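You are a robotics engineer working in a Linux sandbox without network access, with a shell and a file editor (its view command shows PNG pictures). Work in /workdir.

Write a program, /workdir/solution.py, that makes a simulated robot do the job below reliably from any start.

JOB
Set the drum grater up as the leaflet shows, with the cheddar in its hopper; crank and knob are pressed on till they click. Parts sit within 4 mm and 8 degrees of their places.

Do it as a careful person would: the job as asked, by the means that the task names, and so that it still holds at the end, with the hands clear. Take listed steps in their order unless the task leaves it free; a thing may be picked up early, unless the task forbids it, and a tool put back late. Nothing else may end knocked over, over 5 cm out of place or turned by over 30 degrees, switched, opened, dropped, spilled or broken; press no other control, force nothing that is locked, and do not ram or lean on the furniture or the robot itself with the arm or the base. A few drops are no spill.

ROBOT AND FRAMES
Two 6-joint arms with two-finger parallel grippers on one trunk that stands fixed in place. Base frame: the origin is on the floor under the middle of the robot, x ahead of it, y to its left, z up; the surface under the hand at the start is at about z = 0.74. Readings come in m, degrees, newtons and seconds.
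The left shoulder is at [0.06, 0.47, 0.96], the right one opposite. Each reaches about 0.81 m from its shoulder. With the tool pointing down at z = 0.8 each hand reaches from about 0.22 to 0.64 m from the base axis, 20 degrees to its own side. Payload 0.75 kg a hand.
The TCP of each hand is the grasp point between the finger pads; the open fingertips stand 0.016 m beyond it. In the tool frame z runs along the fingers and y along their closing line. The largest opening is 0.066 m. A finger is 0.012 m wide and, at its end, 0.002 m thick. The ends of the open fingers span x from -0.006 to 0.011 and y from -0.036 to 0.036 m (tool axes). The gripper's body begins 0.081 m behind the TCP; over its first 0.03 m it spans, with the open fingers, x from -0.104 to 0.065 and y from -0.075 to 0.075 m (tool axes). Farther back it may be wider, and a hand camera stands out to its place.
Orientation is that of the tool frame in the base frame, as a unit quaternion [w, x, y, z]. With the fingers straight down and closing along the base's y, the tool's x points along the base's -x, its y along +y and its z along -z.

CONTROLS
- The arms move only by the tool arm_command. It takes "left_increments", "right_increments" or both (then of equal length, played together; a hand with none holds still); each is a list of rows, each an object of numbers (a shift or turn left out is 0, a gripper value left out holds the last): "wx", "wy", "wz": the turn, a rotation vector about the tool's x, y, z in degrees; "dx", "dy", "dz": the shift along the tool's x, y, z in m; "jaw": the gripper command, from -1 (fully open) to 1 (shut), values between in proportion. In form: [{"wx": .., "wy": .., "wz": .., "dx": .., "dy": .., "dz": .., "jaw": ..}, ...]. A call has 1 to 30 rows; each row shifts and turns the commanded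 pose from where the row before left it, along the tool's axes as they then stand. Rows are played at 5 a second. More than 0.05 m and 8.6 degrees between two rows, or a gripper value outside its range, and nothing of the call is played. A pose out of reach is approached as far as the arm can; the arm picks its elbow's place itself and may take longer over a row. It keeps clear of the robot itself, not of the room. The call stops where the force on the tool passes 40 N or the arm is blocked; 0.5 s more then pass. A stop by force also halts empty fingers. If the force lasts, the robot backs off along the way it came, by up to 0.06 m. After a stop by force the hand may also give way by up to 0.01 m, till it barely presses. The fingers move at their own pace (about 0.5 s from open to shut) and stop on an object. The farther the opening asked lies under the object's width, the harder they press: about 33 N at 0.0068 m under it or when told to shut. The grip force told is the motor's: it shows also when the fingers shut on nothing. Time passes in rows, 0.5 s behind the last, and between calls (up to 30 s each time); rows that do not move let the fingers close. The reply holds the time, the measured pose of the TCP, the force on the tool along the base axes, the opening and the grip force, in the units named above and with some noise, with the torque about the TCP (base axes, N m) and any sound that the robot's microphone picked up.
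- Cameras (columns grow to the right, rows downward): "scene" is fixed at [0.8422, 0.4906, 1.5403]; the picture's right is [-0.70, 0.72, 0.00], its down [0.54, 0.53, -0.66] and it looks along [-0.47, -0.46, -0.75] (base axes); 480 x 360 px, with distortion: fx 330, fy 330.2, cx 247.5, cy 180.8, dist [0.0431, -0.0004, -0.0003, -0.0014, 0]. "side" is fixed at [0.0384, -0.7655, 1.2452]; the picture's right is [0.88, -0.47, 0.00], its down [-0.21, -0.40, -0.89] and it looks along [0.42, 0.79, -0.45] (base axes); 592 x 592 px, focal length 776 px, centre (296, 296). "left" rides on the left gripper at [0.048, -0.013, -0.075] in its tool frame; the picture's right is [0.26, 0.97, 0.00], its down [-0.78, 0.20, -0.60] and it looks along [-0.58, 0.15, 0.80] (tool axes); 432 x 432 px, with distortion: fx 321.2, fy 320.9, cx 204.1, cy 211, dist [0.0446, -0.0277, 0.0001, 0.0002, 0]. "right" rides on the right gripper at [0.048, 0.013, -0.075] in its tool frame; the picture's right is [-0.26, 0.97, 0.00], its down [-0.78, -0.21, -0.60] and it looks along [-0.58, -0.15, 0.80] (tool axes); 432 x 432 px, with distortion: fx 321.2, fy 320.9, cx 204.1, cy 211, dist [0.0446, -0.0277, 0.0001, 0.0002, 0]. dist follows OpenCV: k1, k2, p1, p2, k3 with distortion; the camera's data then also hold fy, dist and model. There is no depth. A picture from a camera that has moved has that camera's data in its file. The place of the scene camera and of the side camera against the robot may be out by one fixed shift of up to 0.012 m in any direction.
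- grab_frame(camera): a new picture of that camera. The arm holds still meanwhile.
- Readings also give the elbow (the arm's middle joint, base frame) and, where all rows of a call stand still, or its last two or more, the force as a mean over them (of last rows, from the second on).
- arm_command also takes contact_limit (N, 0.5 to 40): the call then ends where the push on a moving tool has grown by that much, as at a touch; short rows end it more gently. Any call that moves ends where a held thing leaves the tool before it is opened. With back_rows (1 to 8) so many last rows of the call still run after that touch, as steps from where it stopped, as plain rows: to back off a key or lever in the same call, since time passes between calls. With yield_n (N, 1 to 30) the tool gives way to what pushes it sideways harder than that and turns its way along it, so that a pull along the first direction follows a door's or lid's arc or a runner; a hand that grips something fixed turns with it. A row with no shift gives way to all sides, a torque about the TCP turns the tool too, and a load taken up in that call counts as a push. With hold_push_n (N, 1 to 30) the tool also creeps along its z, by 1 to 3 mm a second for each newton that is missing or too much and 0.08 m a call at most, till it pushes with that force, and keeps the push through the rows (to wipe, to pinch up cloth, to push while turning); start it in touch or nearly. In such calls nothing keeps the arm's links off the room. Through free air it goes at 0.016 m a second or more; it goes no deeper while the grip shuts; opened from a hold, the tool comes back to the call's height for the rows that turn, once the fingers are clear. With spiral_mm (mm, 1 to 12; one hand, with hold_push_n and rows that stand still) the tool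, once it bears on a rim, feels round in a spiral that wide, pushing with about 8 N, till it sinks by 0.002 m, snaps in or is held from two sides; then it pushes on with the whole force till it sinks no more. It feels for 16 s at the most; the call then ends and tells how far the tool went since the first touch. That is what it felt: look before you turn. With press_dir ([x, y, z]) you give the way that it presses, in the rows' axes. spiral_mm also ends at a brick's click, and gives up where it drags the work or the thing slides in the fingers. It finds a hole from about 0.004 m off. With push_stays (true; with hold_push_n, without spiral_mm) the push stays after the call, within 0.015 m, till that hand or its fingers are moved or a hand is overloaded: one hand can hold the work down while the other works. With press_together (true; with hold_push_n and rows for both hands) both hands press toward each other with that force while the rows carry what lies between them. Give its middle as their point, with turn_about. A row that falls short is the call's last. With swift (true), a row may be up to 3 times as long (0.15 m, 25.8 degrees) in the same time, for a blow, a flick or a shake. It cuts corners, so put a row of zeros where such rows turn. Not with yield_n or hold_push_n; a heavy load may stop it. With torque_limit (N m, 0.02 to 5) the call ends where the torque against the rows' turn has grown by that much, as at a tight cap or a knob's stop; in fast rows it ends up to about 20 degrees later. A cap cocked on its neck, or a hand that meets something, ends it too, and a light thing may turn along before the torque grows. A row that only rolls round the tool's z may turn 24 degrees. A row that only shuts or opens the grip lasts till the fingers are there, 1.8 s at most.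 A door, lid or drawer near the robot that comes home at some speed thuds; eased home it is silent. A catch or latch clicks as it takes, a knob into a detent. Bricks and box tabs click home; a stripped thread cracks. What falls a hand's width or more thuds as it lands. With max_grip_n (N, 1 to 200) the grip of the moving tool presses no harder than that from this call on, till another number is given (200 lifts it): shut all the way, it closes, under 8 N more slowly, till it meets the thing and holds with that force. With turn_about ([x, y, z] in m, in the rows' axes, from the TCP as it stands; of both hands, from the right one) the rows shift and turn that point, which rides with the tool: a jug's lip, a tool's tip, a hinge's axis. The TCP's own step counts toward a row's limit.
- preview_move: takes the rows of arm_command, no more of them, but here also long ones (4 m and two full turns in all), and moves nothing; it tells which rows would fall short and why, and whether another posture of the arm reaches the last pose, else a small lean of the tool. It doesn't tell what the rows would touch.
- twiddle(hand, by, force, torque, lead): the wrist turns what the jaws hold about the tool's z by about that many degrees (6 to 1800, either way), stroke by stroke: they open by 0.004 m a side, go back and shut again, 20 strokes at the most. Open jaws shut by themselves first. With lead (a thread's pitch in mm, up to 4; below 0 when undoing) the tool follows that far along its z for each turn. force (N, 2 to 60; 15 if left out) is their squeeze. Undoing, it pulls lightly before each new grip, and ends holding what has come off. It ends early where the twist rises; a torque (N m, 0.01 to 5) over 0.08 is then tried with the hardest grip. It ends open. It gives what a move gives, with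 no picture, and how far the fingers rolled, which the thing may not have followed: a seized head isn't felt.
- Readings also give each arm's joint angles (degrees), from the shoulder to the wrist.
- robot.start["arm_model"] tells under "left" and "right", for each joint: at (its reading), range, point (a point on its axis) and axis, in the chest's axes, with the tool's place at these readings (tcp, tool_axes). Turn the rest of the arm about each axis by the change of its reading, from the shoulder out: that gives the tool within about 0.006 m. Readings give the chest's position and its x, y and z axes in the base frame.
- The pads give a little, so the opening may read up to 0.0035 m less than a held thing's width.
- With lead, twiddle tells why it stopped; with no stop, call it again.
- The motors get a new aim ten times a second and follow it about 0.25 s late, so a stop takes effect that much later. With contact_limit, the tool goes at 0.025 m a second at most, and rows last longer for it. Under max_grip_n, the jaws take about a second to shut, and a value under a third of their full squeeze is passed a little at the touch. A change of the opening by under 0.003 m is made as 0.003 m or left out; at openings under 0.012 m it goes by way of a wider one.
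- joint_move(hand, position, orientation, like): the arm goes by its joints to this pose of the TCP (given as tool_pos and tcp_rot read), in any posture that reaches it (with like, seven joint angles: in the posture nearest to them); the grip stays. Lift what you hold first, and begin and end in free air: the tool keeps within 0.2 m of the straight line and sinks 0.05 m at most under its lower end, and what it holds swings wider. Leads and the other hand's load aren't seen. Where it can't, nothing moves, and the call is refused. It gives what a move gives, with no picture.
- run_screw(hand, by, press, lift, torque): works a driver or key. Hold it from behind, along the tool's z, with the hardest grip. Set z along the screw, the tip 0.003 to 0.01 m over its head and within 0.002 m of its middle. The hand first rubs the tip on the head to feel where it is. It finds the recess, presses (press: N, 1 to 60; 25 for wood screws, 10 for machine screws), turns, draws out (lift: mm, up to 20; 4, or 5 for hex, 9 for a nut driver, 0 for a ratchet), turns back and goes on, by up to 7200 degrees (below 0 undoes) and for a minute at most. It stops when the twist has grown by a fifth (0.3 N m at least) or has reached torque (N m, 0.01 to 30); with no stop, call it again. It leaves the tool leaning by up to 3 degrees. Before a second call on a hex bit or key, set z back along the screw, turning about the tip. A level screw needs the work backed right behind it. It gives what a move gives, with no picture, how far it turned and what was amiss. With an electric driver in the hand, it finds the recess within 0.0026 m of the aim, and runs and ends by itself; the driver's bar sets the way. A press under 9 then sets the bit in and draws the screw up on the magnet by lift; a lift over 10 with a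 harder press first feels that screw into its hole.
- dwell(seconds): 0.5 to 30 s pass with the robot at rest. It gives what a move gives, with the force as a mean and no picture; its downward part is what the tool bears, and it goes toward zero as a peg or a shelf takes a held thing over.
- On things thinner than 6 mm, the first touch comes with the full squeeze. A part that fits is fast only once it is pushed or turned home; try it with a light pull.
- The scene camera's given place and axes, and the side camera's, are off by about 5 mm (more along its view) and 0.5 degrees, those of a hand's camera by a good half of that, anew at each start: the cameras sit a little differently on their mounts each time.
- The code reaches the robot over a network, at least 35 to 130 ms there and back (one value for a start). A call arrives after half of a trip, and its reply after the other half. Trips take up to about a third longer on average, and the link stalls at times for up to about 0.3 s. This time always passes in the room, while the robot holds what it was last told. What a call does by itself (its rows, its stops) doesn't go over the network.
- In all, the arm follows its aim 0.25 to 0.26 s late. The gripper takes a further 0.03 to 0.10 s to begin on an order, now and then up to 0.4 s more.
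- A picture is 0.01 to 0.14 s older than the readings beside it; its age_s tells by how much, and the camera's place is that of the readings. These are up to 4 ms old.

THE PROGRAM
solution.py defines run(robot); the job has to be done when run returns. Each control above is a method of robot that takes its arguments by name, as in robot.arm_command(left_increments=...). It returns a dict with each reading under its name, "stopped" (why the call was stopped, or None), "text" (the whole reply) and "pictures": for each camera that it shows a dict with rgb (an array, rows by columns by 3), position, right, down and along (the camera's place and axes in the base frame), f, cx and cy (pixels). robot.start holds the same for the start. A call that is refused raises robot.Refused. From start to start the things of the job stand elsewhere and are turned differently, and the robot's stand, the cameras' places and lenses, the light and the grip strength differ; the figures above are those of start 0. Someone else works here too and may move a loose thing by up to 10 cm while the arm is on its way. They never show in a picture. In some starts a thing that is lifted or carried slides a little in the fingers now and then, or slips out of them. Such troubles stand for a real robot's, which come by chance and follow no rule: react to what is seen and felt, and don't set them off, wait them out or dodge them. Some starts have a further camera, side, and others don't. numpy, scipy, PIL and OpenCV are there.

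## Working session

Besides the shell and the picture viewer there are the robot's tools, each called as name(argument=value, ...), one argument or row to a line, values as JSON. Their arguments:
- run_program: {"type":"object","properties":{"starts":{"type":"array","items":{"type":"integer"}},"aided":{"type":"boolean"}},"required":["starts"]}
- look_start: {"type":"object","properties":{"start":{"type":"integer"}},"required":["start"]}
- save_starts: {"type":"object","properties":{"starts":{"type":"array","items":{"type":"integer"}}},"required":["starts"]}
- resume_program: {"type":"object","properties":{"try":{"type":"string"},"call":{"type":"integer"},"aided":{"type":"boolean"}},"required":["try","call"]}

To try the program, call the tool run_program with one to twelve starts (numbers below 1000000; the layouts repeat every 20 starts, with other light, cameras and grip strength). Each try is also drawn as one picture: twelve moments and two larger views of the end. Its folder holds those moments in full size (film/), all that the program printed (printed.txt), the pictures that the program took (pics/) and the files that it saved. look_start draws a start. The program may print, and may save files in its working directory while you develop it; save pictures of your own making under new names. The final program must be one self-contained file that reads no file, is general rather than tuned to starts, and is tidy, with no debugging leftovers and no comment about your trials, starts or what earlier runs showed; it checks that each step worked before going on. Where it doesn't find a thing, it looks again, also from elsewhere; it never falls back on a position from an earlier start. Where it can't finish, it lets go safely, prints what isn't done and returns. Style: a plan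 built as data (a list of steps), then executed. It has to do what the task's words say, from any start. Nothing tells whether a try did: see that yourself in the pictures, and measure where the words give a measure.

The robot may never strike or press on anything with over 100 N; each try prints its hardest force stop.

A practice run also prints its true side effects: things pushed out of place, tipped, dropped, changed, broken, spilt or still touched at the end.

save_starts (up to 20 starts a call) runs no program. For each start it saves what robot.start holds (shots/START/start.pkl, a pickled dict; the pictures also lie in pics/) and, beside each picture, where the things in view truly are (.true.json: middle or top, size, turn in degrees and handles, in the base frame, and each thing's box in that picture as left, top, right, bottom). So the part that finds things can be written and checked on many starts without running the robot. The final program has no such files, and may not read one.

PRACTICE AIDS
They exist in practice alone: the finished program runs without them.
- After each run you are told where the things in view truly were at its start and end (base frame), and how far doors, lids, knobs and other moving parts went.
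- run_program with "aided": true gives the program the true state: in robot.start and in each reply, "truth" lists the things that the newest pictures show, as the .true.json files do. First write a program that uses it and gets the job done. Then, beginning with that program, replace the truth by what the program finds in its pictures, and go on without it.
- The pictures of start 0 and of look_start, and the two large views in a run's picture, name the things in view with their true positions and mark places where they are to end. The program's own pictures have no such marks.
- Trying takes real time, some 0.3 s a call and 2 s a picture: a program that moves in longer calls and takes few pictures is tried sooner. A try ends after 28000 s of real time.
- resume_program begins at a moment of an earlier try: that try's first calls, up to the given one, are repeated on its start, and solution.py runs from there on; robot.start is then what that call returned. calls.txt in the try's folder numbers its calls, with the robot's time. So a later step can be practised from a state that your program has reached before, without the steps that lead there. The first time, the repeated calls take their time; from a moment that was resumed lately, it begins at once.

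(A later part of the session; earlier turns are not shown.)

View /workdir/v/scenes.png

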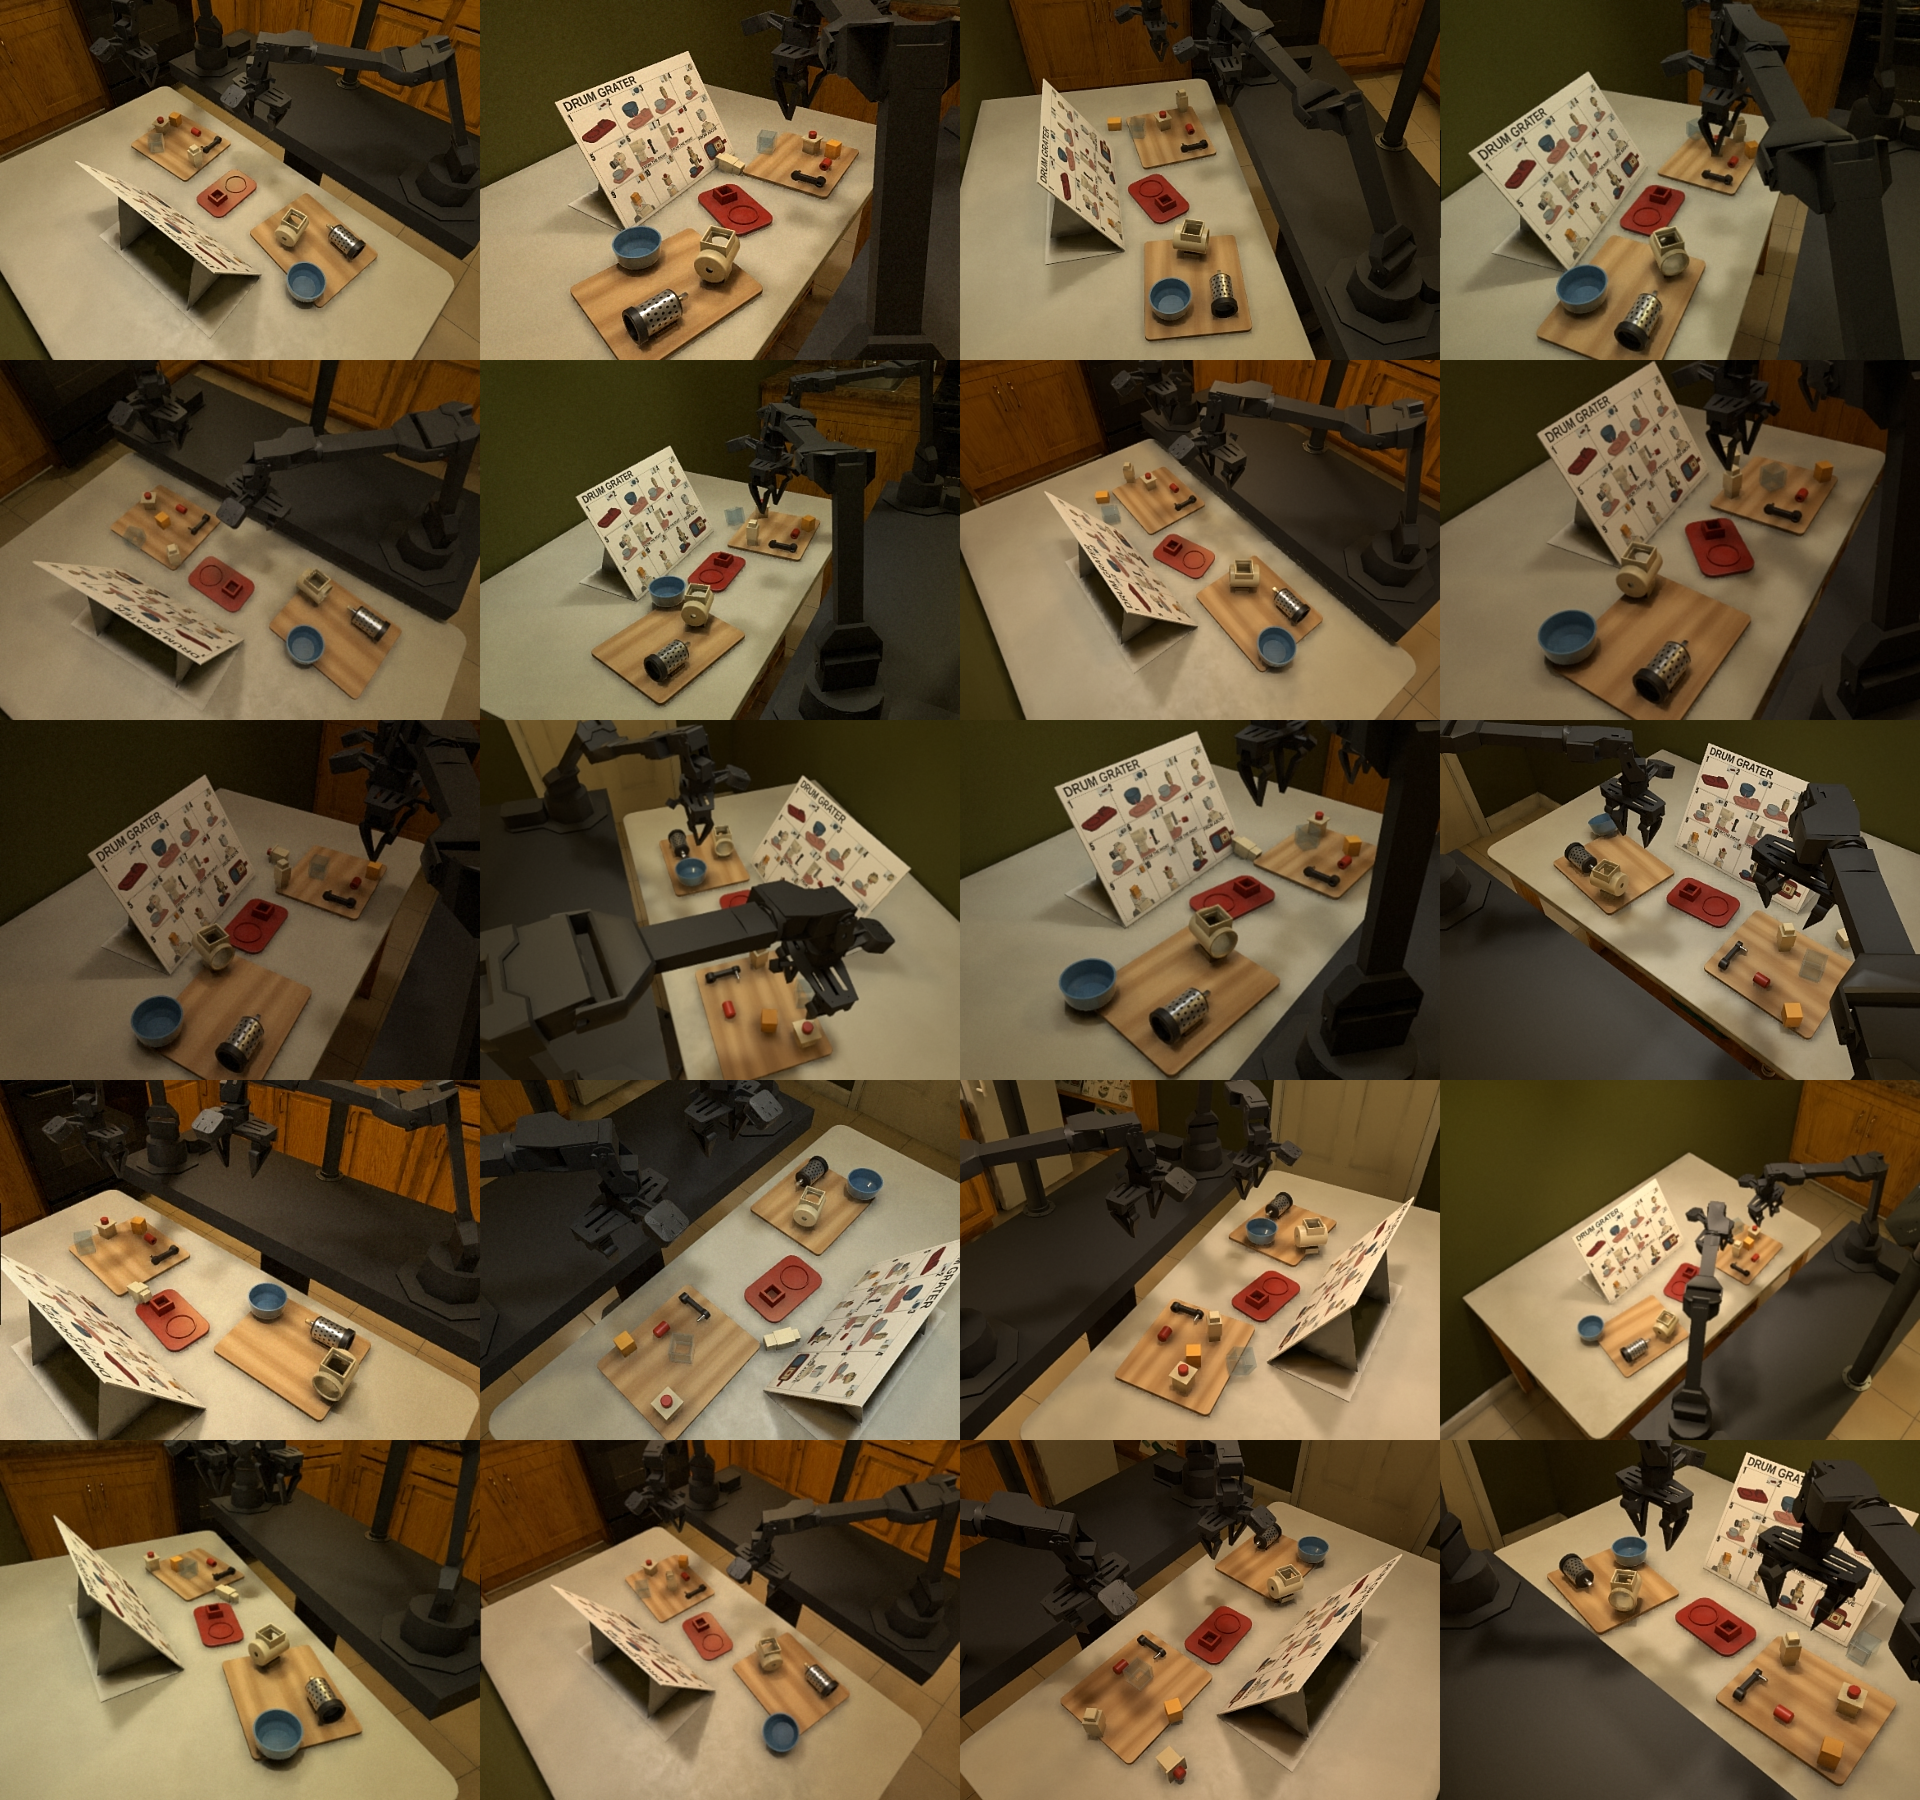

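View /workdir/v/sides0.png

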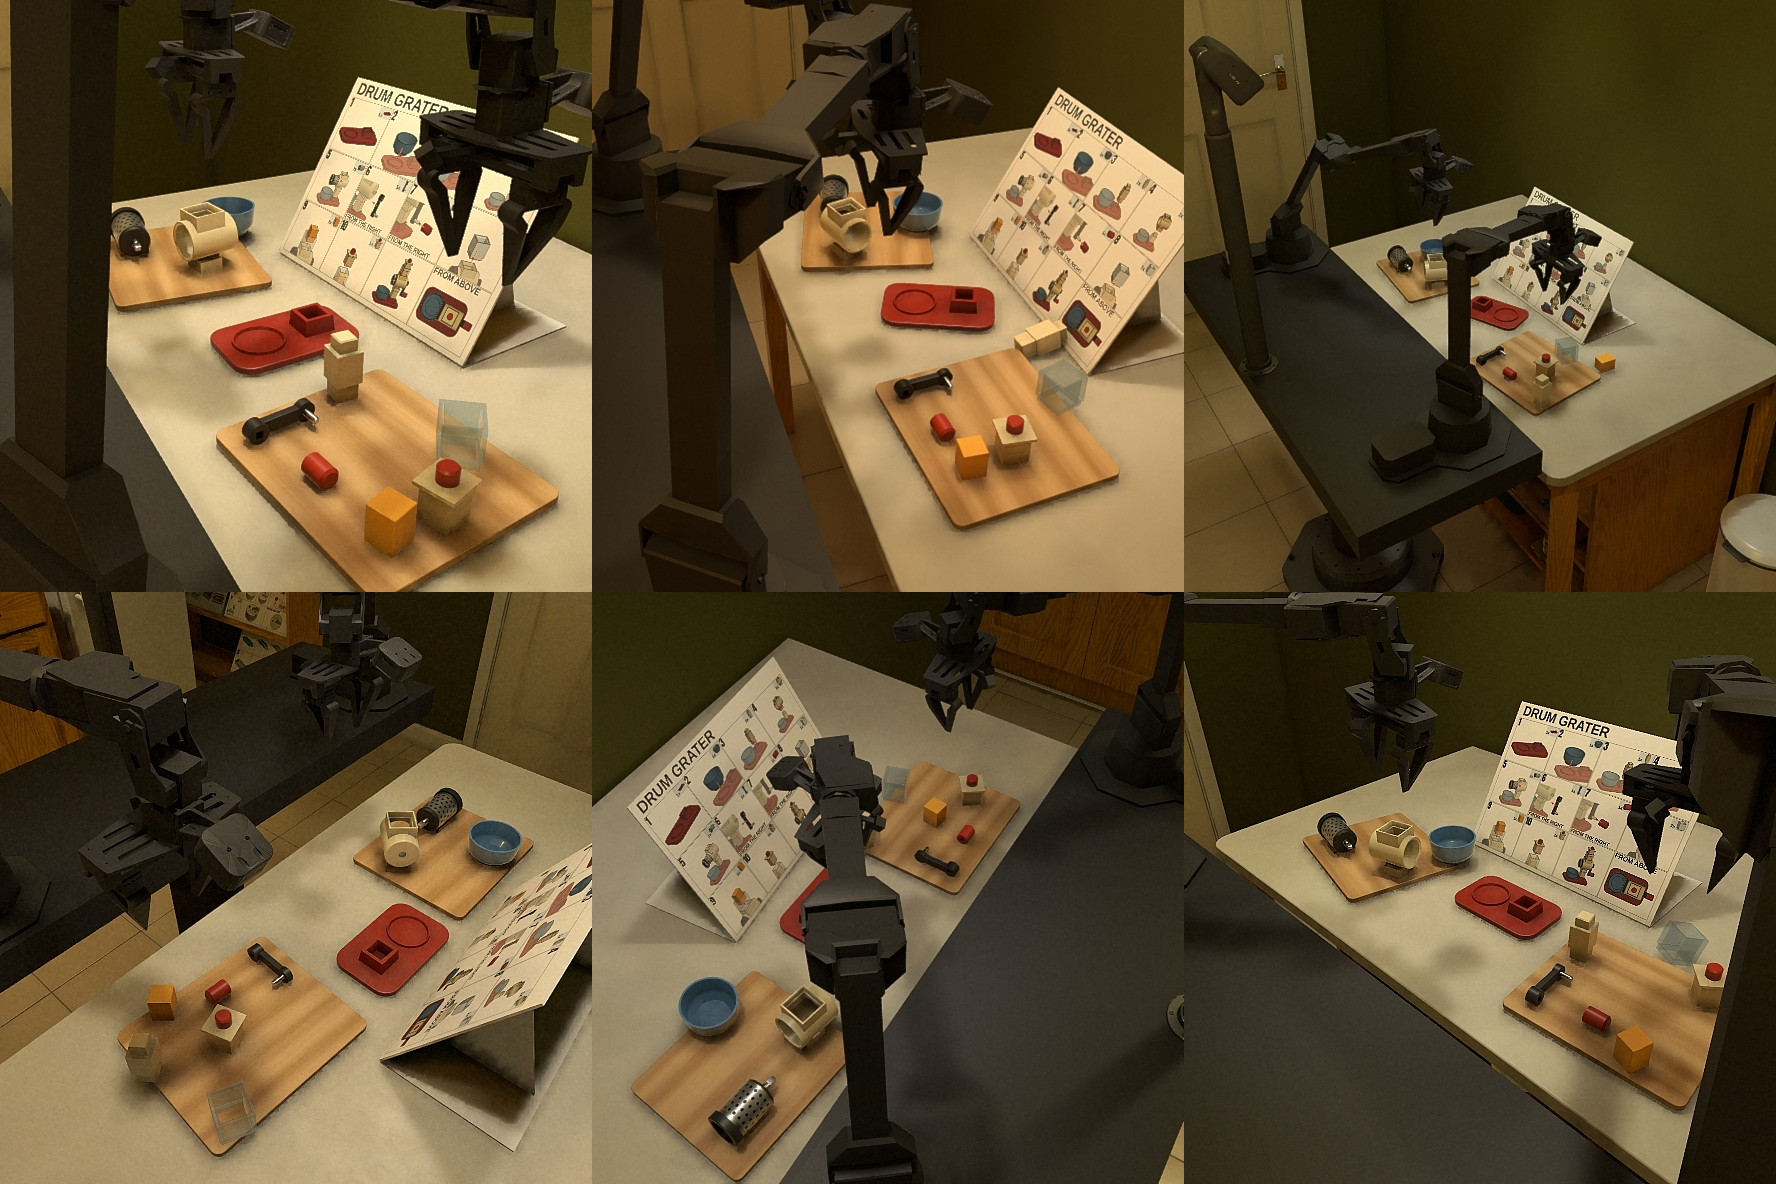

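```bash
cd /workdir; cat > x0.py <<'E'
import numpy as np, cv2, pickle, time
from scipy.spatial.transform import Rotation as Rot
def q2R(q): return Rot.from_quat([q[1],q[2],q[3],q[0]]).as_matrix()
def Rz(a): return Rot.from_euler('z',a,degrees=True).as_matrix()
def Ry(a): return Rot.from_euler('y',a,degrees=True).as_matrix()
def Rx(a): return Rot.from_euler('x',a,degrees=True).as_matrix()
DOWN=np.diag([-1.,1,-1])
class A:
    def __init__(s,robot,h):
        s.r=robot;s.h=h;s.last=robot.start
        s.p=np.array(robot.start[h+'_tool_pos']);s.R=q2R(robot.start[h+'_tcp_rot'])
    def meas(s): return np.array(s.last[s.h+'_tool_pos']),q2R(s.last[s.h+'_tcp_rot'])
    def go(s,p,R,v=0.03,w=7,jaw=None,**kw):
        p=np.array(p,float)
        rv=Rot.from_matrix(s.R.T@R).as_rotvec()
        n=max(1,int(np.ceil(max(np.linalg.norm(p-s.p)/v,np.degrees(np.linalg.norm(rv))/w))))
        rows=[];Rc=s.R.copy()
        for i in range(n):
            d=Rc.T@(p-s.p)/n; ww=np.degrees(rv)/n
            row=dict(dx=d[0],dy=d[1],dz=d[2],wx=ww[0],wy=ww[1],wz=ww[2])
            if jaw is not None: row['jaw']=jaw
            rows.append({k:float(x) for k,x in row.items()})
            Rc=Rc@Rot.from_rotvec(rv/n).as_matrix()
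        for i in range(0,n,30):
            s.last=s.r.arm_command(**{s.h+'_increments':rows[i:i+30]},**kw)
            if s.last['stopped']: print('STOP',s.last['stopped']);break
        s.p=p;s.R=R
        mp,mR=s.meas()
        print(s.h,'t',s.last['time_s'],'cmd',p.round(4),'err mm',((mp-p)*1000).round(1),'rot',np.degrees(Rot.from_matrix(mR@R.T).as_rotvec()).round(2),'F',s.last[s.h+'_wrist_force'],s.last[s.h+'_joint angles'],list(s.last.get('pictures',{})))
        return s.last
E
cat x0.py > solution.py; cat >> solution.py <<'E'
def run(robot):
    print([m for m in dir(robot) if not m.startswith('_')])
    print(robot.start.get('truth'))
    L=A(robot,'left');R=A(robot,'right')
    Rt=Rz(-5)@Ry(-25)@DOWN
    cam=np.array([0.048,-0.013,-0.075]);al=np.array([-.58,.15,.8])
    for (y,z) in [(0.2,0.95),(0.1,0.95),(0.0,0.95),(-0.09,0.95),(-0.09,0.865),(0,0.865),(0.1,0.865),(0.2,0.865),(0.2,0.79),(0.1,0.79),(0,0.79),(-0.09,0.79)]:
        tgt=np.array([0.572+(z-0.74)*0.57-(y-0.06)*0.087,y,z])
        p=tgt-Rt@(al*0.16+cam)
        r=L.go(p,Rt)
        t=time.time()
        g=robot.grab_frame(camera='left')
    print(r['text']);print(g['text']);print(g.keys(),r.keys());print(g.get('truth'))
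E
```

```text
(no output)
```

run_program(
  starts=[0],
  aided=true,
)

```text
start 0: the program ran to its end; ended at 18 s after 24 calls; force stops 0; side effects: none; picture: runs/002_start0/film.png
truly, at the start (base frame, m): grater base middle [0.431, 0.005, 0.757], turned 2.0 degrees; grater post middle [0.423, -0.15, 0.791], turned -3.0 degrees; grater barrel middle [0.423, 0.248, 0.798], turned 9.0 degrees; grating drum middle [0.339, 0.355, 0.779], turned 83.0 degrees; grater hopper middle [0.469, -0.297, 0.778], turned -128.0 degrees; cheddar block middle [0.344, -0.359, 0.773], turned -72.0 degrees; grater pusher middle [0.402, -0.36, 0.782], turned -72.0 degrees; small blue bowl middle [0.507, 0.361, 0.775], turned 145.0 degrees; grater crank middle [0.333, -0.182, 0.764], turned 6.0 degrees; grater knob middle [0.329, -0.264, 0.764], turned 6.0 degrees; prep board middle [0.396, -0.265, 0.746], turned -84.0 degrees; prep board middle [0.391, 0.3, 0.75], turned -97.0 degrees; grater leaflet middle [0.667, 0.063, 0.873], turned -85.0 degrees
truly, at the end (base frame, m): grater base middle [0.431, 0.005, 0.757], turned 2.0 degrees; grater post middle [0.423, -0.15, 0.791], turned -3.0 degrees; grater barrel middle [0.423, 0.248, 0.798], turned 9.0 degrees; grating drum middle [0.339, 0.355, 0.779], turned 83.0 degrees; grater hopper middle [0.469, -0.297, 0.778], turned -128.0 degrees; cheddar block middle [0.344, -0.359, 0.773], turned -72.0 degrees; grater pusher middle [0.402, -0.36, 0.782], turned -72.0 degrees; small blue bowl middle [0.507, 0.361, 0.775], turned 145.0 degrees; grater crank middle [0.333, -0.182, 0.764], turned 6.0 degrees; grater knob middle [0.329, -0.264, 0.764], turned 6.0 degrees; grater leaflet middle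 [0.667, 0.063, 0.873], turned -85.0 degrees; prep board middle [0.391, 0.3, 0.75], turned -97.0 degrees; prep board middle [0.396, -0.265, 0.746], turned -84.0 degrees
.0, -120.0]
chest position: [-0.0001, 0.0001, 0.9603]
chest axes: [[1.0, 0.0, 0.0], [0.0, 1.0, 0.0], [0.0, 0.0, 1.0]]
taken
dict_keys(['stopped', 'text', 'taken', 'truth', 'pictures']) dict_keys(['stopped', 'text', 'time_s', 'left_tool_pos', 'left_tcp_rot', 'left_wrist_force', 'left_wrist_torque', 'left_finger_gap', 'left_grasp_force', 'left_joint angles', 'left_elbow', 'right_tool_pos', 'right_tcp_rot', 'right_wrist_force', 'right_wrist_torque', 'right_finger_gap', 'right_grasp_force', 'right_joint angles', 'right_elbow', "left joints allow a turn about the tool's z of", 'chest position', 'chest axes', 'truth', 'pictures'])
[{'name': 'grater base', 'centre': [0.431, 0.005, 0.757], 'size': [0.18, 0.112, 0.034], 'yaw': 2.0, 'tilt': 0, 'foot_top_z': [0.74, 0.774]}, {'name': 'grater post', 'centre': [0.423, -0.15, 0.791], 'size': [0.032, 0.032, 0.078], 'yaw': -3.0, 'tilt': 0, 'foot_top_z': [0.752, 0.83]}, {'name': 'grater barrel', 'centre': [0.423, 0.248, 0.798], 'size': [0.078, 0.06, 0.092], 'yaw': 9.0, 'tilt': 0, 'foot_top_z': [0.752, 0.844]}, {'name': 'grating drum', 'centre': [0.339, 0.355, 0.779], 'size': [0.056, 0.056, 0.107], 'yaw': 83.0, 'tilt': 91, 'foot_top_z': [0.75, 0.808]}, {'name': 'grater hopper', 'centre': [0.469, -0.297, 0.778], 'size': [0.046, 0.046, 0.052], 'yaw': -128.0, 'tilt': 0, 'foot_top_z': [0.752, 0.804]}, {'name': 'cheddar block', 'centre': [0.344, -0.359, 0.773], 'size': [0.032, 0.032, 0.042], 'yaw': -72.0, 'tilt': 0, 'foot_top_z': [0.752, 0.794]}, {'name': 'grater pusher', 'centre': [0.402, -0.36, 0.782], 'size': [0.044, 0.044, 0.06], 'yaw': -72.0, 'tilt': 0, 'foot_top_z': [0.752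, 0.812]}, {'name': 'small blue bowl', 'centre': [0.507, 0.361, 0.775], 'size': [0.091, 0.091, 0.046], 'yaw': 145.0, 'tilt': 0, 'foot_top_z': [0.752, 0.798]}, {'name': 'grater crank', 'centre': [0.333, -0.182, 0.764], 'size': [0.086, 0.024, 0.03], 'yaw': 6.0, 'tilt': 90, 'foot_top_z': [0.752, 0.776]}, {'name': 'grater knob', 'centre': [0.329, -0.264, 0.764], 'size': [0.024, 0.024, 0.033], 'yaw': 6.0, 'tilt': 90, 'foot_top_z': [0.749, 0.778]}, {'name': 'grater leaflet', 'centre': [0.667, 0.063, 0.873], 'size': [0.42, 0.193, 0.265], 'yaw': -85.0, 'tilt': 0, 'foot_top_z': [0.74, 1.005]}, {'name': 'prep board', 'centre': [0.391, 0.3, 0.75], 'size': [0.27, 0.23, 0.02], 'yaw': -97.0, 'tilt': 0, 'foot_top_z': [0.74, 0.76]}, {'name': 'prep board', 'centre': [0.396, -0.265, 0.746], 'size': [0.27, 0.23, 0.012], 'yaw': -84.0, 'tilt': 0, 'foot_top_z': [0.74, 0.752]}]
```

```bash
cd /workdir; ls runs/002_start0 runs/002_start0/*/; cut -c1-260 runs/002_start0/printed.txt; head -5 runs/002_start0/calls.txt
```

```text
runs/002_start0:
calls.txt
film
film.png
pics
printed.txt
solution.py

runs/002_start0/film/:
00_0s.png
01_0s.png
02_5s.png
03_5s.png
04_5s.png
05_11s.png
06_11s.png
07_17s.png
08_17s.png
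09_17s.png
10_18s.png
11_18s.png

runs/002_start0/pics/:
000_left.json
000_left.png
000_right.json
000_right.png
000_scene.json
000_scene.png
000_side.json
000_side.png
002_left.json
002_left.png
004_left.json
004_left.png
007_left.json
007_left.png
009_left.json
009_left.png
011_left.json
011_left.png
013_left.json
013_left.png
016_left.json
016_left.png
018_left.json
018_left.png
020_left.json
020_left.png
022_left.json
022_left.png
025_left.json
025_left.png
027_left.json
027_left.png
['Refused', 'start']
[{'name': 'grater base', 'centre': [0.431, 0.005, 0.757], 'size': [0.18, 0.112, 0.034], 'yaw': 2.0, 'tilt': 0, 'foot_top_z': [0.74, 0.774]}, {'name': 'grater post', 'centre': [0.423, -0.15, 0.791], 'size': [0.032, 0.032, 0.078], 'yaw': -3.0, 'tilt': 0, 'foot_t
left t 2.8 cmd [0.6158 0.1945 0.9791] err mm [-3.9  0.3  2. ] rot [-0.54  0.76  0.18] F [-20.2, 11.0, -3.9] [29.6, 40.8, 0.0, 46.4, -10.1, 70.7, 26.3] []
left t 4.5 cmd [0.6245 0.0945 0.9791] err mm [-6.9 49.4  2.4] rot [-0.59  0.29  0.29] F [-6.9, 5.6, 0.0] [33.8, 57.9, 0.0, 13.9, -11.2, 86.1, 27.7] []
left t 5.4 cmd [ 0.6332 -0.0055  0.9791] err mm [-16.3 147.7   2.7] rot [-0.72  0.3   0.38] F [-5.0, 3.7, 2.0] [33.9, 58.4, 0.0, 12.7, -11.3, 86.6, 27.8] []
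left t 6.3 cmd [ 0.641  -0.0955  0.9791] err mm [-24.  237.1   2.4] rot [-0.73  0.19  0.38] F [-3.7, 2.4, 2.3] [34.0, 58.6, 0.0, 12.4, -11.3, 86.7, 27.9] []
left t 7.9 cmd [ 0.5926 -0.0955  0.8941] err mm [-25.3 237.9 -18.8] rot [0.76 1.87 0.34] F [21.1, -15.2, -3.5] [37.0, 43.0, 0.0, 62.4, -15.1, 56.1, 38.5] []
left t 9.4 cmd [ 0.5847 -0.0055  0.8941] err mm [-25.3 234.6 -15. ] rot [0.2  1.67 0.22] F [16.6, -9.1, -3.1] [29.2, 31.5, 0.0, 82.5, -13.4, 45.4, 32.1] []
left t 10.9 cmd [0.576  0.0945 0.8941] err mm [-25.5 234.4 -15.2] rot [-0.25  1.69  0.12] F [15.9, -5.5, -2.2] [17.9, 23.2, 0.0, 96.7, -7.9, 37.5, 18.4] []
left t 12.4 cmd [0.5673 0.1945 0.8941] err mm [-24.  232.4 -14.5] rot [-0.84  1.7   0.1 ] F [16.2, -1.0, -3.3] [4.7, 18.9, 0.0, 103.7, 1.8, 34.1, -1.3] []
left t 13.7 cmd [0.5246 0.1945 0.8191] err mm [-19.9 232.1   4.2] rot [-1.06 -0.38  0.19] F [2.9, -0.1, 5.9] [5.3, 19.5, 0.0, 117.5, 2.3, 17.5, -1.4] []
left t 15.3 cmd [0.5333 0.0945 0.8191] err mm [-24.4 234.5   0.3] rot [-0.96  0.08  0.33] F [-11.5, 5.7, 1.8] [19.8, 23.5, 0.0, 111.1, -15.0, 21.5, 28.0] []
left t 16.8 cmd [ 0.542  -0.0055  0.8191] err mm [-24.1 235.2   2. ] rot [-0.82  0.05  0.24] F [-11.1, 7.7, 2.7] [31.7, 30.6, 0.0, 97.6, -20.7, 30.6, 43.0] []
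left t 18.3 cmd [ 0.5498 -0.0955  0.8191] err mm [-23.1 236.3   3.9] rot [-0.44 -0.08  0.09] F [-12.3, 10.5, 2.1] [39.9, 39.9, 0.0, 79.6, -21.0, 41.3, 48.6] []
time_s: 18.3
left_tool_pos: [0.5267, 0.1408, 0.823]
left_tcp_rot: [0.217, 0.041, 0.975, -0.013]
left_wrist_force: [-12.3, 10.5, 2.1]
left_wrist_torque: [-0.07, -0.17, -0.15]
left_finger_gap: 0.066
left_grasp_force: 0.0
left_joint angles: [39.9, 39.9, 0.0, 79.6, -21.0, 41.3, 48.6]
left_elbow: [0.2429, 0.3169, 1.152]
right_tool_pos: [0.4383, -0.3313, 0.9978]
right_tcp_rot: [-0.004, 0.0, 1.0, -0.002]
right_wrist_force: [-0.7, -0.5, -0.3]
right_wrist_torque: [0.01, 0.05, -0.04]
right_finger_gap: 0.066
right_grasp_force: 0.0
right_joint angles: [20.1, 9.6, 0.0, 89.7, 0.0, 81.3, 20.1]
right_elbow: [0.162, -0.4331, 1.246]
left joints allow a turn about the tool's z of: [220.0, -120.0]
chest position: [-0.0001, 0.0001, 0.9603]
chest axes: [[1.0, 0.0, 0.0], [0.0, 1.0, 0.0], [0.0, 0.0, 1.0]]
taken
dict_keys(['stopped', 'text', 'taken', 'truth', 'pictures']) dict_keys(['stopped', 'text', 'time_s', 'left_tool_pos', 'left_tcp_rot', 'left_wrist_force', 'left_wrist_torque', 'left_finger_gap', 'left_grasp_force', 'left_joint angles', 'left_elbow', 'right_tool
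[{'name': 'grater base', 'centre': [0.431, 0.005, 0.757], 'size': [0.18, 0.112, 0.034], 'yaw': 2.0, 'tilt': 0, 'foot_top_z': [0.74, 0.774]}, {'name': 'grater post', 'centre': [0.423, -0.15, 0.791], 'size': [0.032, 0.032, 0.078], 'yaw': -3.0, 'tilt': 0, 'foot_t
1 2.8 s arm_command
2 2.9 s grab_frame
3 4.5 s arm_command
4 4.5 s grab_frame
5 5.4 s arm_command
```

View /workdir/runs/002_start0/film.png

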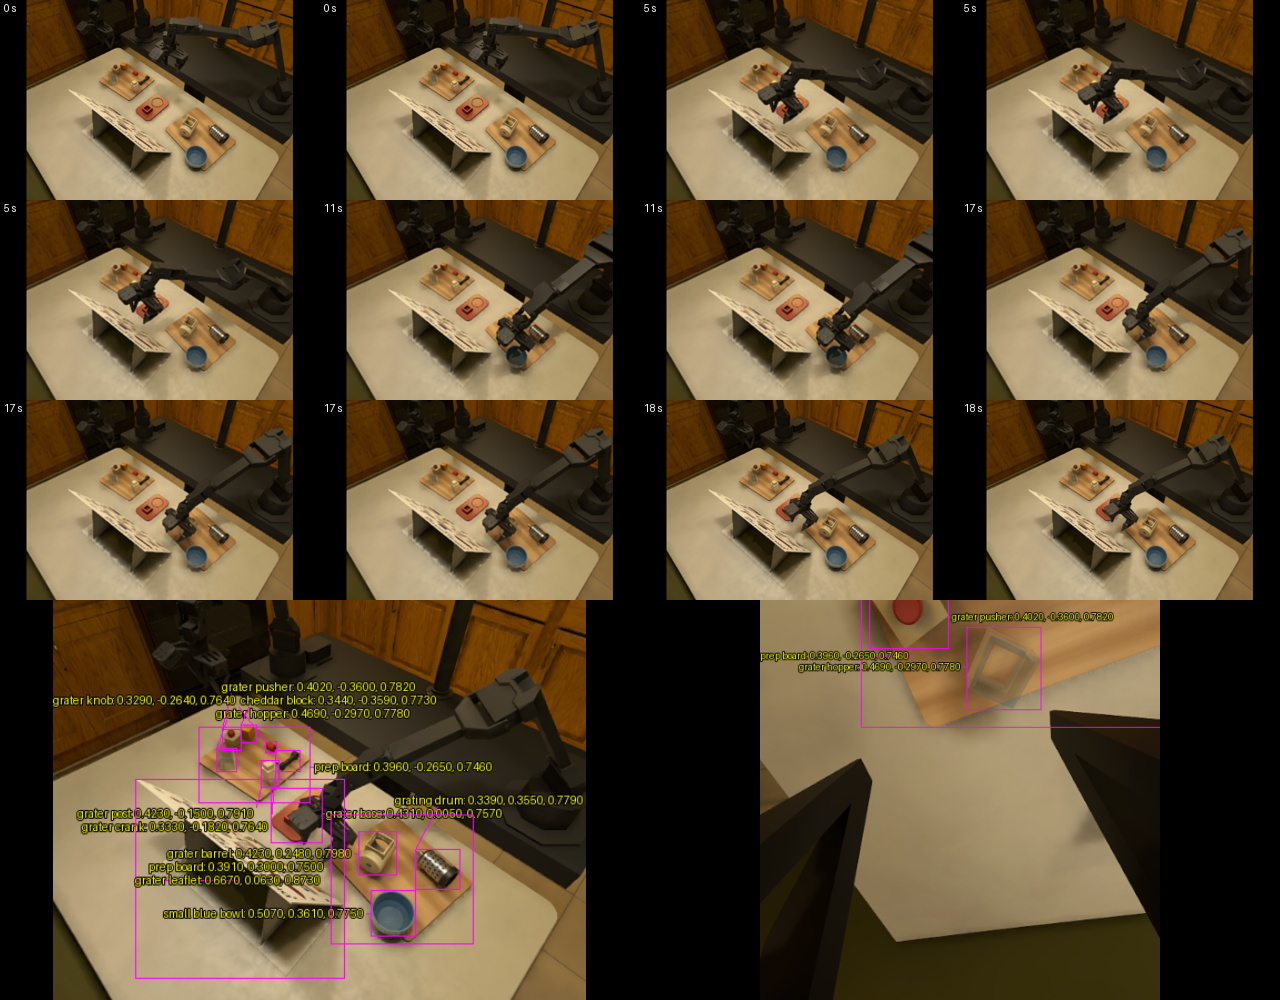

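```bash
cd /workdir; cat > mont.py <<'E'
import sys,cv2,numpy as np
# mont.py out cols scale rot files...
out,cols,sc,rot=sys.argv[1],int(sys.argv[2]),float(sys.argv[3]),int(sys.argv[4])
ims=[]
for f in sys.argv[5:]:
    im=cv2.imread(f)
    if rot: im=im[::-1,::-1]
    im=cv2.resize(im,None,fx=sc,fy=sc,interpolation=cv2.INTER_CUBIC if sc>1 else cv2.INTER_AREA)
    cv2.putText(im,f.split('/')[-1][:-4],(3,12),0,0.45,(0,255,255),1)
    ims.append(im)
H=max(i.shape[0] for i in ims);W=max(i.shape[1] for i in ims)
ims=[cv2.copyMakeBorder(i,0,H-i.shape[0],0,W-i.shape[1],0) for i in ims]
while len(ims)%cols: ims.append(np.zeros_like(ims[0]))
cv2.imwrite(out,np.vstack([np.hstack(ims[i:i+cols]) for i in range(0,len(ims),cols)]))
E
P=runs/002_start0/pics; python3 mont.py v/a.png 2 1.6 1 $P/002_left.png $P/004_left.png $P/011_left.png $P/027_left.png
```

```text
(no output)
```

View /workdir/v/a.png

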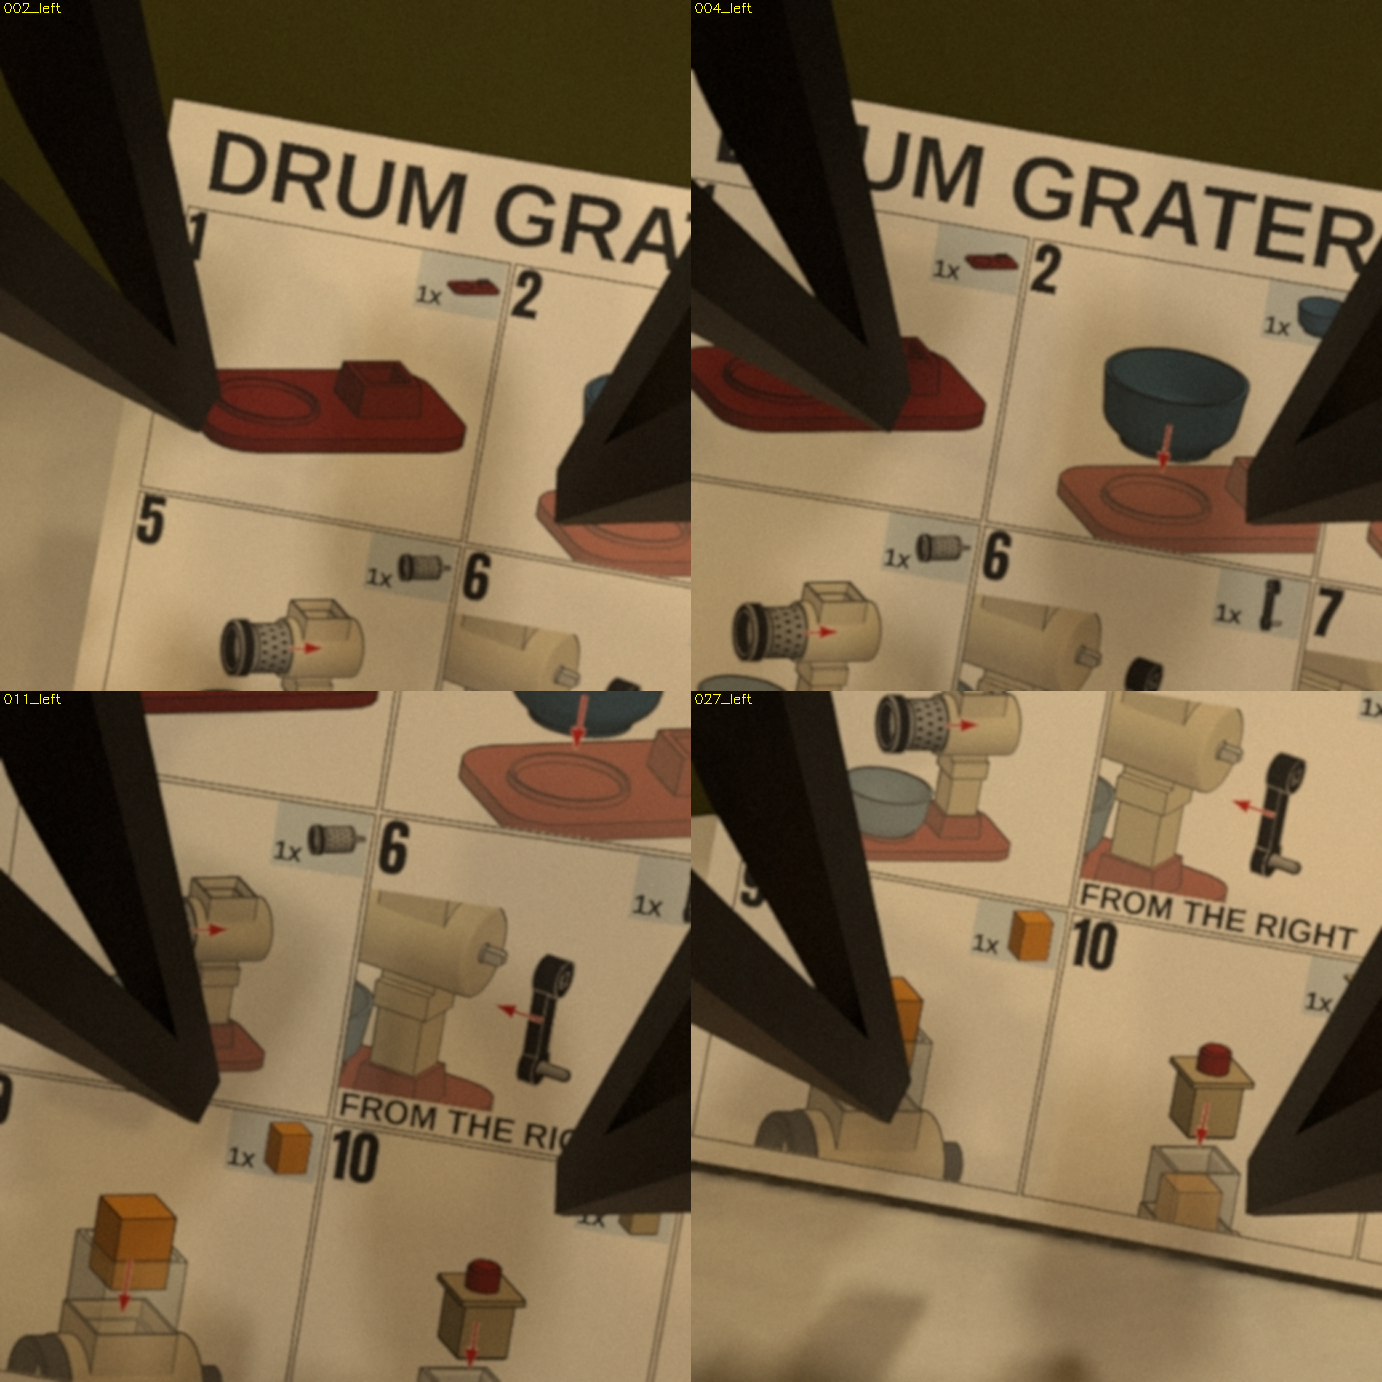

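```bash
cd /workdir; cat > kin0.py <<'E'
import numpy as np, cv2, pickle, time
from scipy.spatial.transform import Rotation as Rot
def q2R(q): return Rot.from_quat([q[1],q[2],q[3],q[0]]).as_matrix()
def Rz(a):
    c,s=np.cos(np.radians(a)),np.sin(np.radians(a));return np.array([[c,-s,0],[s,c,0],[0,0,1.]])
def Ry(a):
    c,s=np.cos(np.radians(a)),np.sin(np.radians(a));return np.array([[c,0,s],[0,1.,0],[-s,0,c]])
def Rx(a):
    c,s=np.cos(np.radians(a)),np.sin(np.radians(a));return np.array([[1.,0,0],[0,c,-s],[0,s,c]])
DOWN=np.diag([-1.,1,-1])
SG={'right':1,'left':-1}
SH={'right':np.array([0.06,-0.47,0.9603]),'left':np.array([0.06,0.47,0.9603])}
LIM=np.array([[-175,175],[-104,70],[2,178],[-175,175],[-105,126],[-175,175.]])
UA=np.array([0.05955,0,0.3]);FA=0.3;HL=0.1997
def fk(h,q):
    s=SG[h];R1=Rz(s*q[0]);R3=R1@Ry(q[1]+q[2]);R=R3@Rz(s*q[3])@Ry(q[4])@Rz(s*q[5])
    return SH[h]+R1@Ry(q[1])@UA+R3[:,2]*FA+R[:,2]*HL,R
def jac(h,q):
    s=SG[h];R1=Rz(s*q[0]);R3=R1@Ry(q[1]+q[2]);R4=R3@Rz(s*q[3]);R=R4@Ry(q[4])
    e=SH[h]+R1@Ry(q[1])@UA;w=e+R3[:,2]*FA;p=w+R[:,2]*HL
    ax=[s*R1[:,2],R1[:,1],R1[:,1],s*R3[:,2],R4[:,1],s*R[:,2]];pt=[SH[h],SH[h],e,w,w,w]
    return np.array([np.r_[np.cross(a,p-o),a] for a,o in zip(ax,pt)]).T
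def ik(h,p,R,near=None):
    s=SG[h];w=p-R[:,2]*HL-SH[h]
    a=np.degrees(np.arctan2(w[1],w[0]));r=np.hypot(w[0],w[1]);d=np.linalg.norm(w);U=np.linalg.norm(UA)
    c=(d*d-U*U-FA*FA)/(2*U*FA)
    if abs(c)>1: return None
    b=np.arccos(c);off=np.degrees(np.arctan2(UA[0],UA[2]))
    q2=np.degrees(np.arctan2(r,w[2])-np.arctan2(FA*np.sin(b),U+FA*np.cos(b)))-off;q3=np.degrees(b)+off
    M=(Rz(a)@Ry(q2+q3)).T@R
    sg=1 if near is None or near[4]>=0 else -1
    q5=sg*np.degrees(np.arccos(np.clip(M[2,2],-1,1)));q4=np.degrees(np.arctan2(sg*M[1,2],sg*M[0,2]));q6=np.degrees(np.arctan2(sg*M[2,1],-sg*M[2,0]))
    return np.array([s*a,q2,q3,s*q4,q5,s*q6])
def okq(q,m=4): return q is not None and q[2]>25 and np.all(q>LIM[:,0]+m) and np.all(q<LIM[:,1]-m)
LOG=[]
CAMP={'left':np.array([0.048,-0.013,-0.075]),'right':np.array([0.048,0.013,-0.075])}
CAMA={'left':np.array([-.58,.15,.8]),'right':np.array([-.58,-.15,.8])}
class A:
    def __init__(s,robot,h):
        s.r=robot;s.h=h;s.last=robot.start
        s.p,s.R=s.meas();s.q=ik(h,s.p,s.R)
    def meas(s): return np.array(s.last[s.h+'_tool_pos']),q2R(s.last[s.h+'_tcp_rot'])
    def qm(s): return np.array(s.last[s.h+'_joint angles'])[[0,1,3,4,5,6]]
    def play(s,poses,jaw=None,**kw):
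        rows=[]
        for p,R in poses:
            d=s.R.T@(p-s.p);ww=np.degrees(Rot.from_matrix(s.R.T@R).as_rotvec())
            row=dict(dx=d[0],dy=d[1],dz=d[2],wx=ww[0],wy=ww[1],wz=ww[2])
            if jaw is not None: row['jaw']=jaw
            rows.append({k:float(x) for k,x in row.items()});s.p,s.R=p,R
        for i in range(0,len(rows),30):
            s.last=s.r.arm_command(**{s.h+'_increments':rows[i:i+30]},**kw)
            if s.last['stopped']: print('STOP',s.last['stopped']);break
        s.q=ik(s.h,s.p,s.R);s.log('move')
        return s.last
    def log(s,tag):
        LOG.append((tag,s.h,s.p,s.R,s.q,{k:v for k,v in s.last.items() if k not in('pictures',)}))
    def dwell(s,t=0.5):
        s.last=s.r.dwell(seconds=t);s.log('dwell')
    def goq(s,q,**kw):
        n=1
        while True:
            P=[fk(s.h,s.q+(q-s.q)*i/n) for i in range(n+1)]
            if all(np.linalg.norm(a[0]-b[0])<0.035 and Rot.from_matrix(a[1].T@b[1]).magnitude()<0.14 for a,b in zip(P,P[1:])): break
            n+=1
        return s.play(P[1:],**kw)
    def go(s,p,R,v=0.03,w=7,**kw):
        p=np.array(p,float);rv=Rot.from_matrix(s.R.T@R).as_rotvec()
        n=max(1,int(np.ceil(max(np.linalg.norm(p-s.p)/v,np.degrees(np.linalg.norm(rv))/w))))
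        return s.play([(s.p+(p-s.p)*i/n,s.R@Rot.from_rotvec(rv*i/n).as_matrix()) for i in range(1,n+1)],**kw)
    def snap(s,name,cam=None):
        g=s.r.grab_frame(camera=cam or s.h)
        pickle.dump(dict(pic=g['pictures'][cam or s.h],truth=g.get('truth'),read={k:v for k,v in s.last.items() if k!='pictures'},hand=s.h),open(name+'.pkl','wb'))
        cv2.imwrite(name+'.png',g['pictures'][cam or s.h]['rgb'][:,:,::-1])
    def view(s,name,tgt,R,dist,zmin=0.86):
        p=np.array(tgt)-R@(CAMA[s.h]*dist+CAMP[s.h]);p[2]=max(p[2],zmin);q=ik(s.h,p,R)
        if not okq(q): print('unreachable',name,q);return
        s.goq(q);s.dwell();s.snap(name)
E
cat kin0.py > solution.py; cat >> solution.py <<'E'
def run(robot):
    import os,socket
    print(os.getcwd(),socket.gethostname(),os.cpu_count())
    t0=time.time()
    L=A(robot,'left');R=A(robot,'right')
    L.goq(ik('left',np.array([0.35,0.3,1.0]),DOWN))
    Rt=Rz(25)@Ry(-28)@DOWN
    for i,(y,z) in enumerate([(-0.09,0.96),(0.0,0.96),(0,0.885),(-0.09,0.885),(-0.09,0.81),(0,0.81)]):
        R.view(f'leaf{i}',[0.572+(z-0.74)*0.57-(y-0.06)*0.087,y,z],Rt,0.17,0.88)
    R.go([0.4,-0.2,1.0],DOWN)
    for nm,t in dict(base=[0.45,0.005,0.757],post=[0.423,-0.15,0.79],crank=[0.333,-0.22,0.764],hop=[0.42,-0.33,0.78]).items():
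        for i,(yaw,pit) in enumerate([(-60,10),(0,30),(70,-10),(140,5)]):
            Rt=Rz(yaw)@Ry(pit)@DOWN
            R.view(f'{nm}{i}',np.array(t)+Rz(yaw)@[0.03,0,0.0],Rt,0.17,0.885)
    R.goq(ik('right',np.array([0.35,-0.3,1.0]),DOWN))
    for nm,t in dict(barrel=[0.423,0.248,0.8],drum=[0.339,0.355,0.78],bowl=[0.507,0.361,0.775]).items():
        for i,(yaw,pit) in enumerate([(80,0),(0,30),(0,-25),(-80,-10),(-160,5)]):
            Rt=Rz(yaw)@Ry(pit)@DOWN
            L.view(f'{nm}{i}',np.array(t)+Rz(yaw)@[0.04,0,0.0],Rt,0.2,0.9)
    pickle.dump(LOG,open('log.pkl','wb'))
    print(time.time()-t0)
E
```

```text
(no output)
```

run_program(
  starts=[0],
  aided=true,
)

```text
start 0: the program ran to its end; ended at 145 s after 97 calls; force stops 0; side effects: none; picture: runs/003_start0/film.png
truly, at the start (base frame, m): grater base middle [0.431, 0.005, 0.757], turned 2.0 degrees; grater post middle [0.423, -0.15, 0.791], turned -3.0 degrees; grater barrel middle [0.423, 0.248, 0.798], turned 9.0 degrees; grating drum middle [0.339, 0.355, 0.779], turned 83.0 degrees; grater hopper middle [0.469, -0.297, 0.778], turned -128.0 degrees; cheddar block middle [0.344, -0.359, 0.773], turned -72.0 degrees; grater pusher middle [0.402, -0.36, 0.782], turned -72.0 degrees; small blue bowl middle [0.507, 0.361, 0.775], turned 145.0 degrees; grater crank middle [0.333, -0.182, 0.764], turned 6.0 degrees; grater knob middle [0.329, -0.264, 0.764], turned 6.0 degrees; prep board middle [0.396, -0.265, 0.746], turned -84.0 degrees; prep board middle [0.391, 0.3, 0.75], turned -97.0 degrees; grater leaflet middle [0.667, 0.063, 0.873], turned -85.0 degrees
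truly, at the end (base frame, m): grater base middle [0.431, 0.005, 0.757], turned 2.0 degrees; grater post middle [0.423, -0.15, 0.791], turned -3.0 degrees; grater barrel middle [0.423, 0.248, 0.798], turned 9.0 degrees; grating drum middle [0.339, 0.355, 0.779], turned 83.0 degrees; grater hopper middle [0.469, -0.297, 0.778], turned -128.0 degrees; cheddar block middle [0.344, -0.359, 0.773], turned -72.0 degrees; grater pusher middle [0.402, -0.36, 0.782], turned -72.0 degrees; small blue bowl middle [0.507, 0.361, 0.775], turned 145.0 degrees; grater crank middle [0.333, -0.182, 0.764], turned 6.0 degrees; grater knob middle [0.329, -0.264, 0.764], turned 6.0 degrees; prep board middle [0.391, 0.3, 0.75], turned -97.0 degrees; prep board middle [0.396, -0.265, 0.746], turned -84.0 degrees; grater leaflet middle [0.667, 0.063, 0.873], turned -85.0 degrees
/workdir/runs/003_start0 vm 2
unreachable leaf0 None
unreachable leaf1 None
unreachable leaf2 None
unreachable base0 None
unreachable base1 None
unreachable base3 None
94.35219740867615
```

```bash
cd /workdir; D=$(ls -d runs/* | tail -1); ls $D | tr '\n' ' '; cat $D/printed.txt; hostname
```

```text
barrel0.pkl barrel0.png barrel1.pkl barrel1.png barrel2.pkl barrel2.png barrel3.pkl barrel3.png barrel4.pkl barrel4.png base2.pkl base2.png bowl0.pkl bowl0.png bowl1.pkl bowl1.png bowl2.pkl bowl2.png bowl3.pkl bowl3.png bowl4.pkl bowl4.png calls.txt crank0.pkl crank0.png crank1.pkl crank1.png crank2.pkl crank2.png crank3.pkl crank3.png drum0.pkl drum0.png drum1.pkl drum1.png drum2.pkl drum2.png drum3.pkl drum3.png drum4.pkl drum4.png film film.png hop0.pkl hop0.png hop1.pkl hop1.png hop2.pkl hop2.png hop3.pkl hop3.png leaf3.pkl leaf3.png leaf4.pkl leaf4.png leaf5.pkl leaf5.png log.pkl pics post0.pkl post0.png post1.pkl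 post1.png post2.pkl post2.png post3.pkl post3.png printed.txt solution.py /workdir/runs/003_start0 vm 2
unreachable leaf0 None
unreachable leaf1 None
unreachable leaf2 None
unreachable base0 None
unreachable base1 None
unreachable base3 None
94.35219740867615bash: hostname: command not found
```

```bash
cd /workdir; P=runs/003_start0; python3 mont.py v/a.png 3 1.3 1 $P/leaf[345].png;  python3 mont.py v/b.png 4 1 1 $P/post?.png $P/crank?.png $P/hop?.png; python3 mont.py v/c.png 4 1 1 $P/barrel?.png $P/drum?.png $P/bowl[02].png
```

```text
(no output)
```

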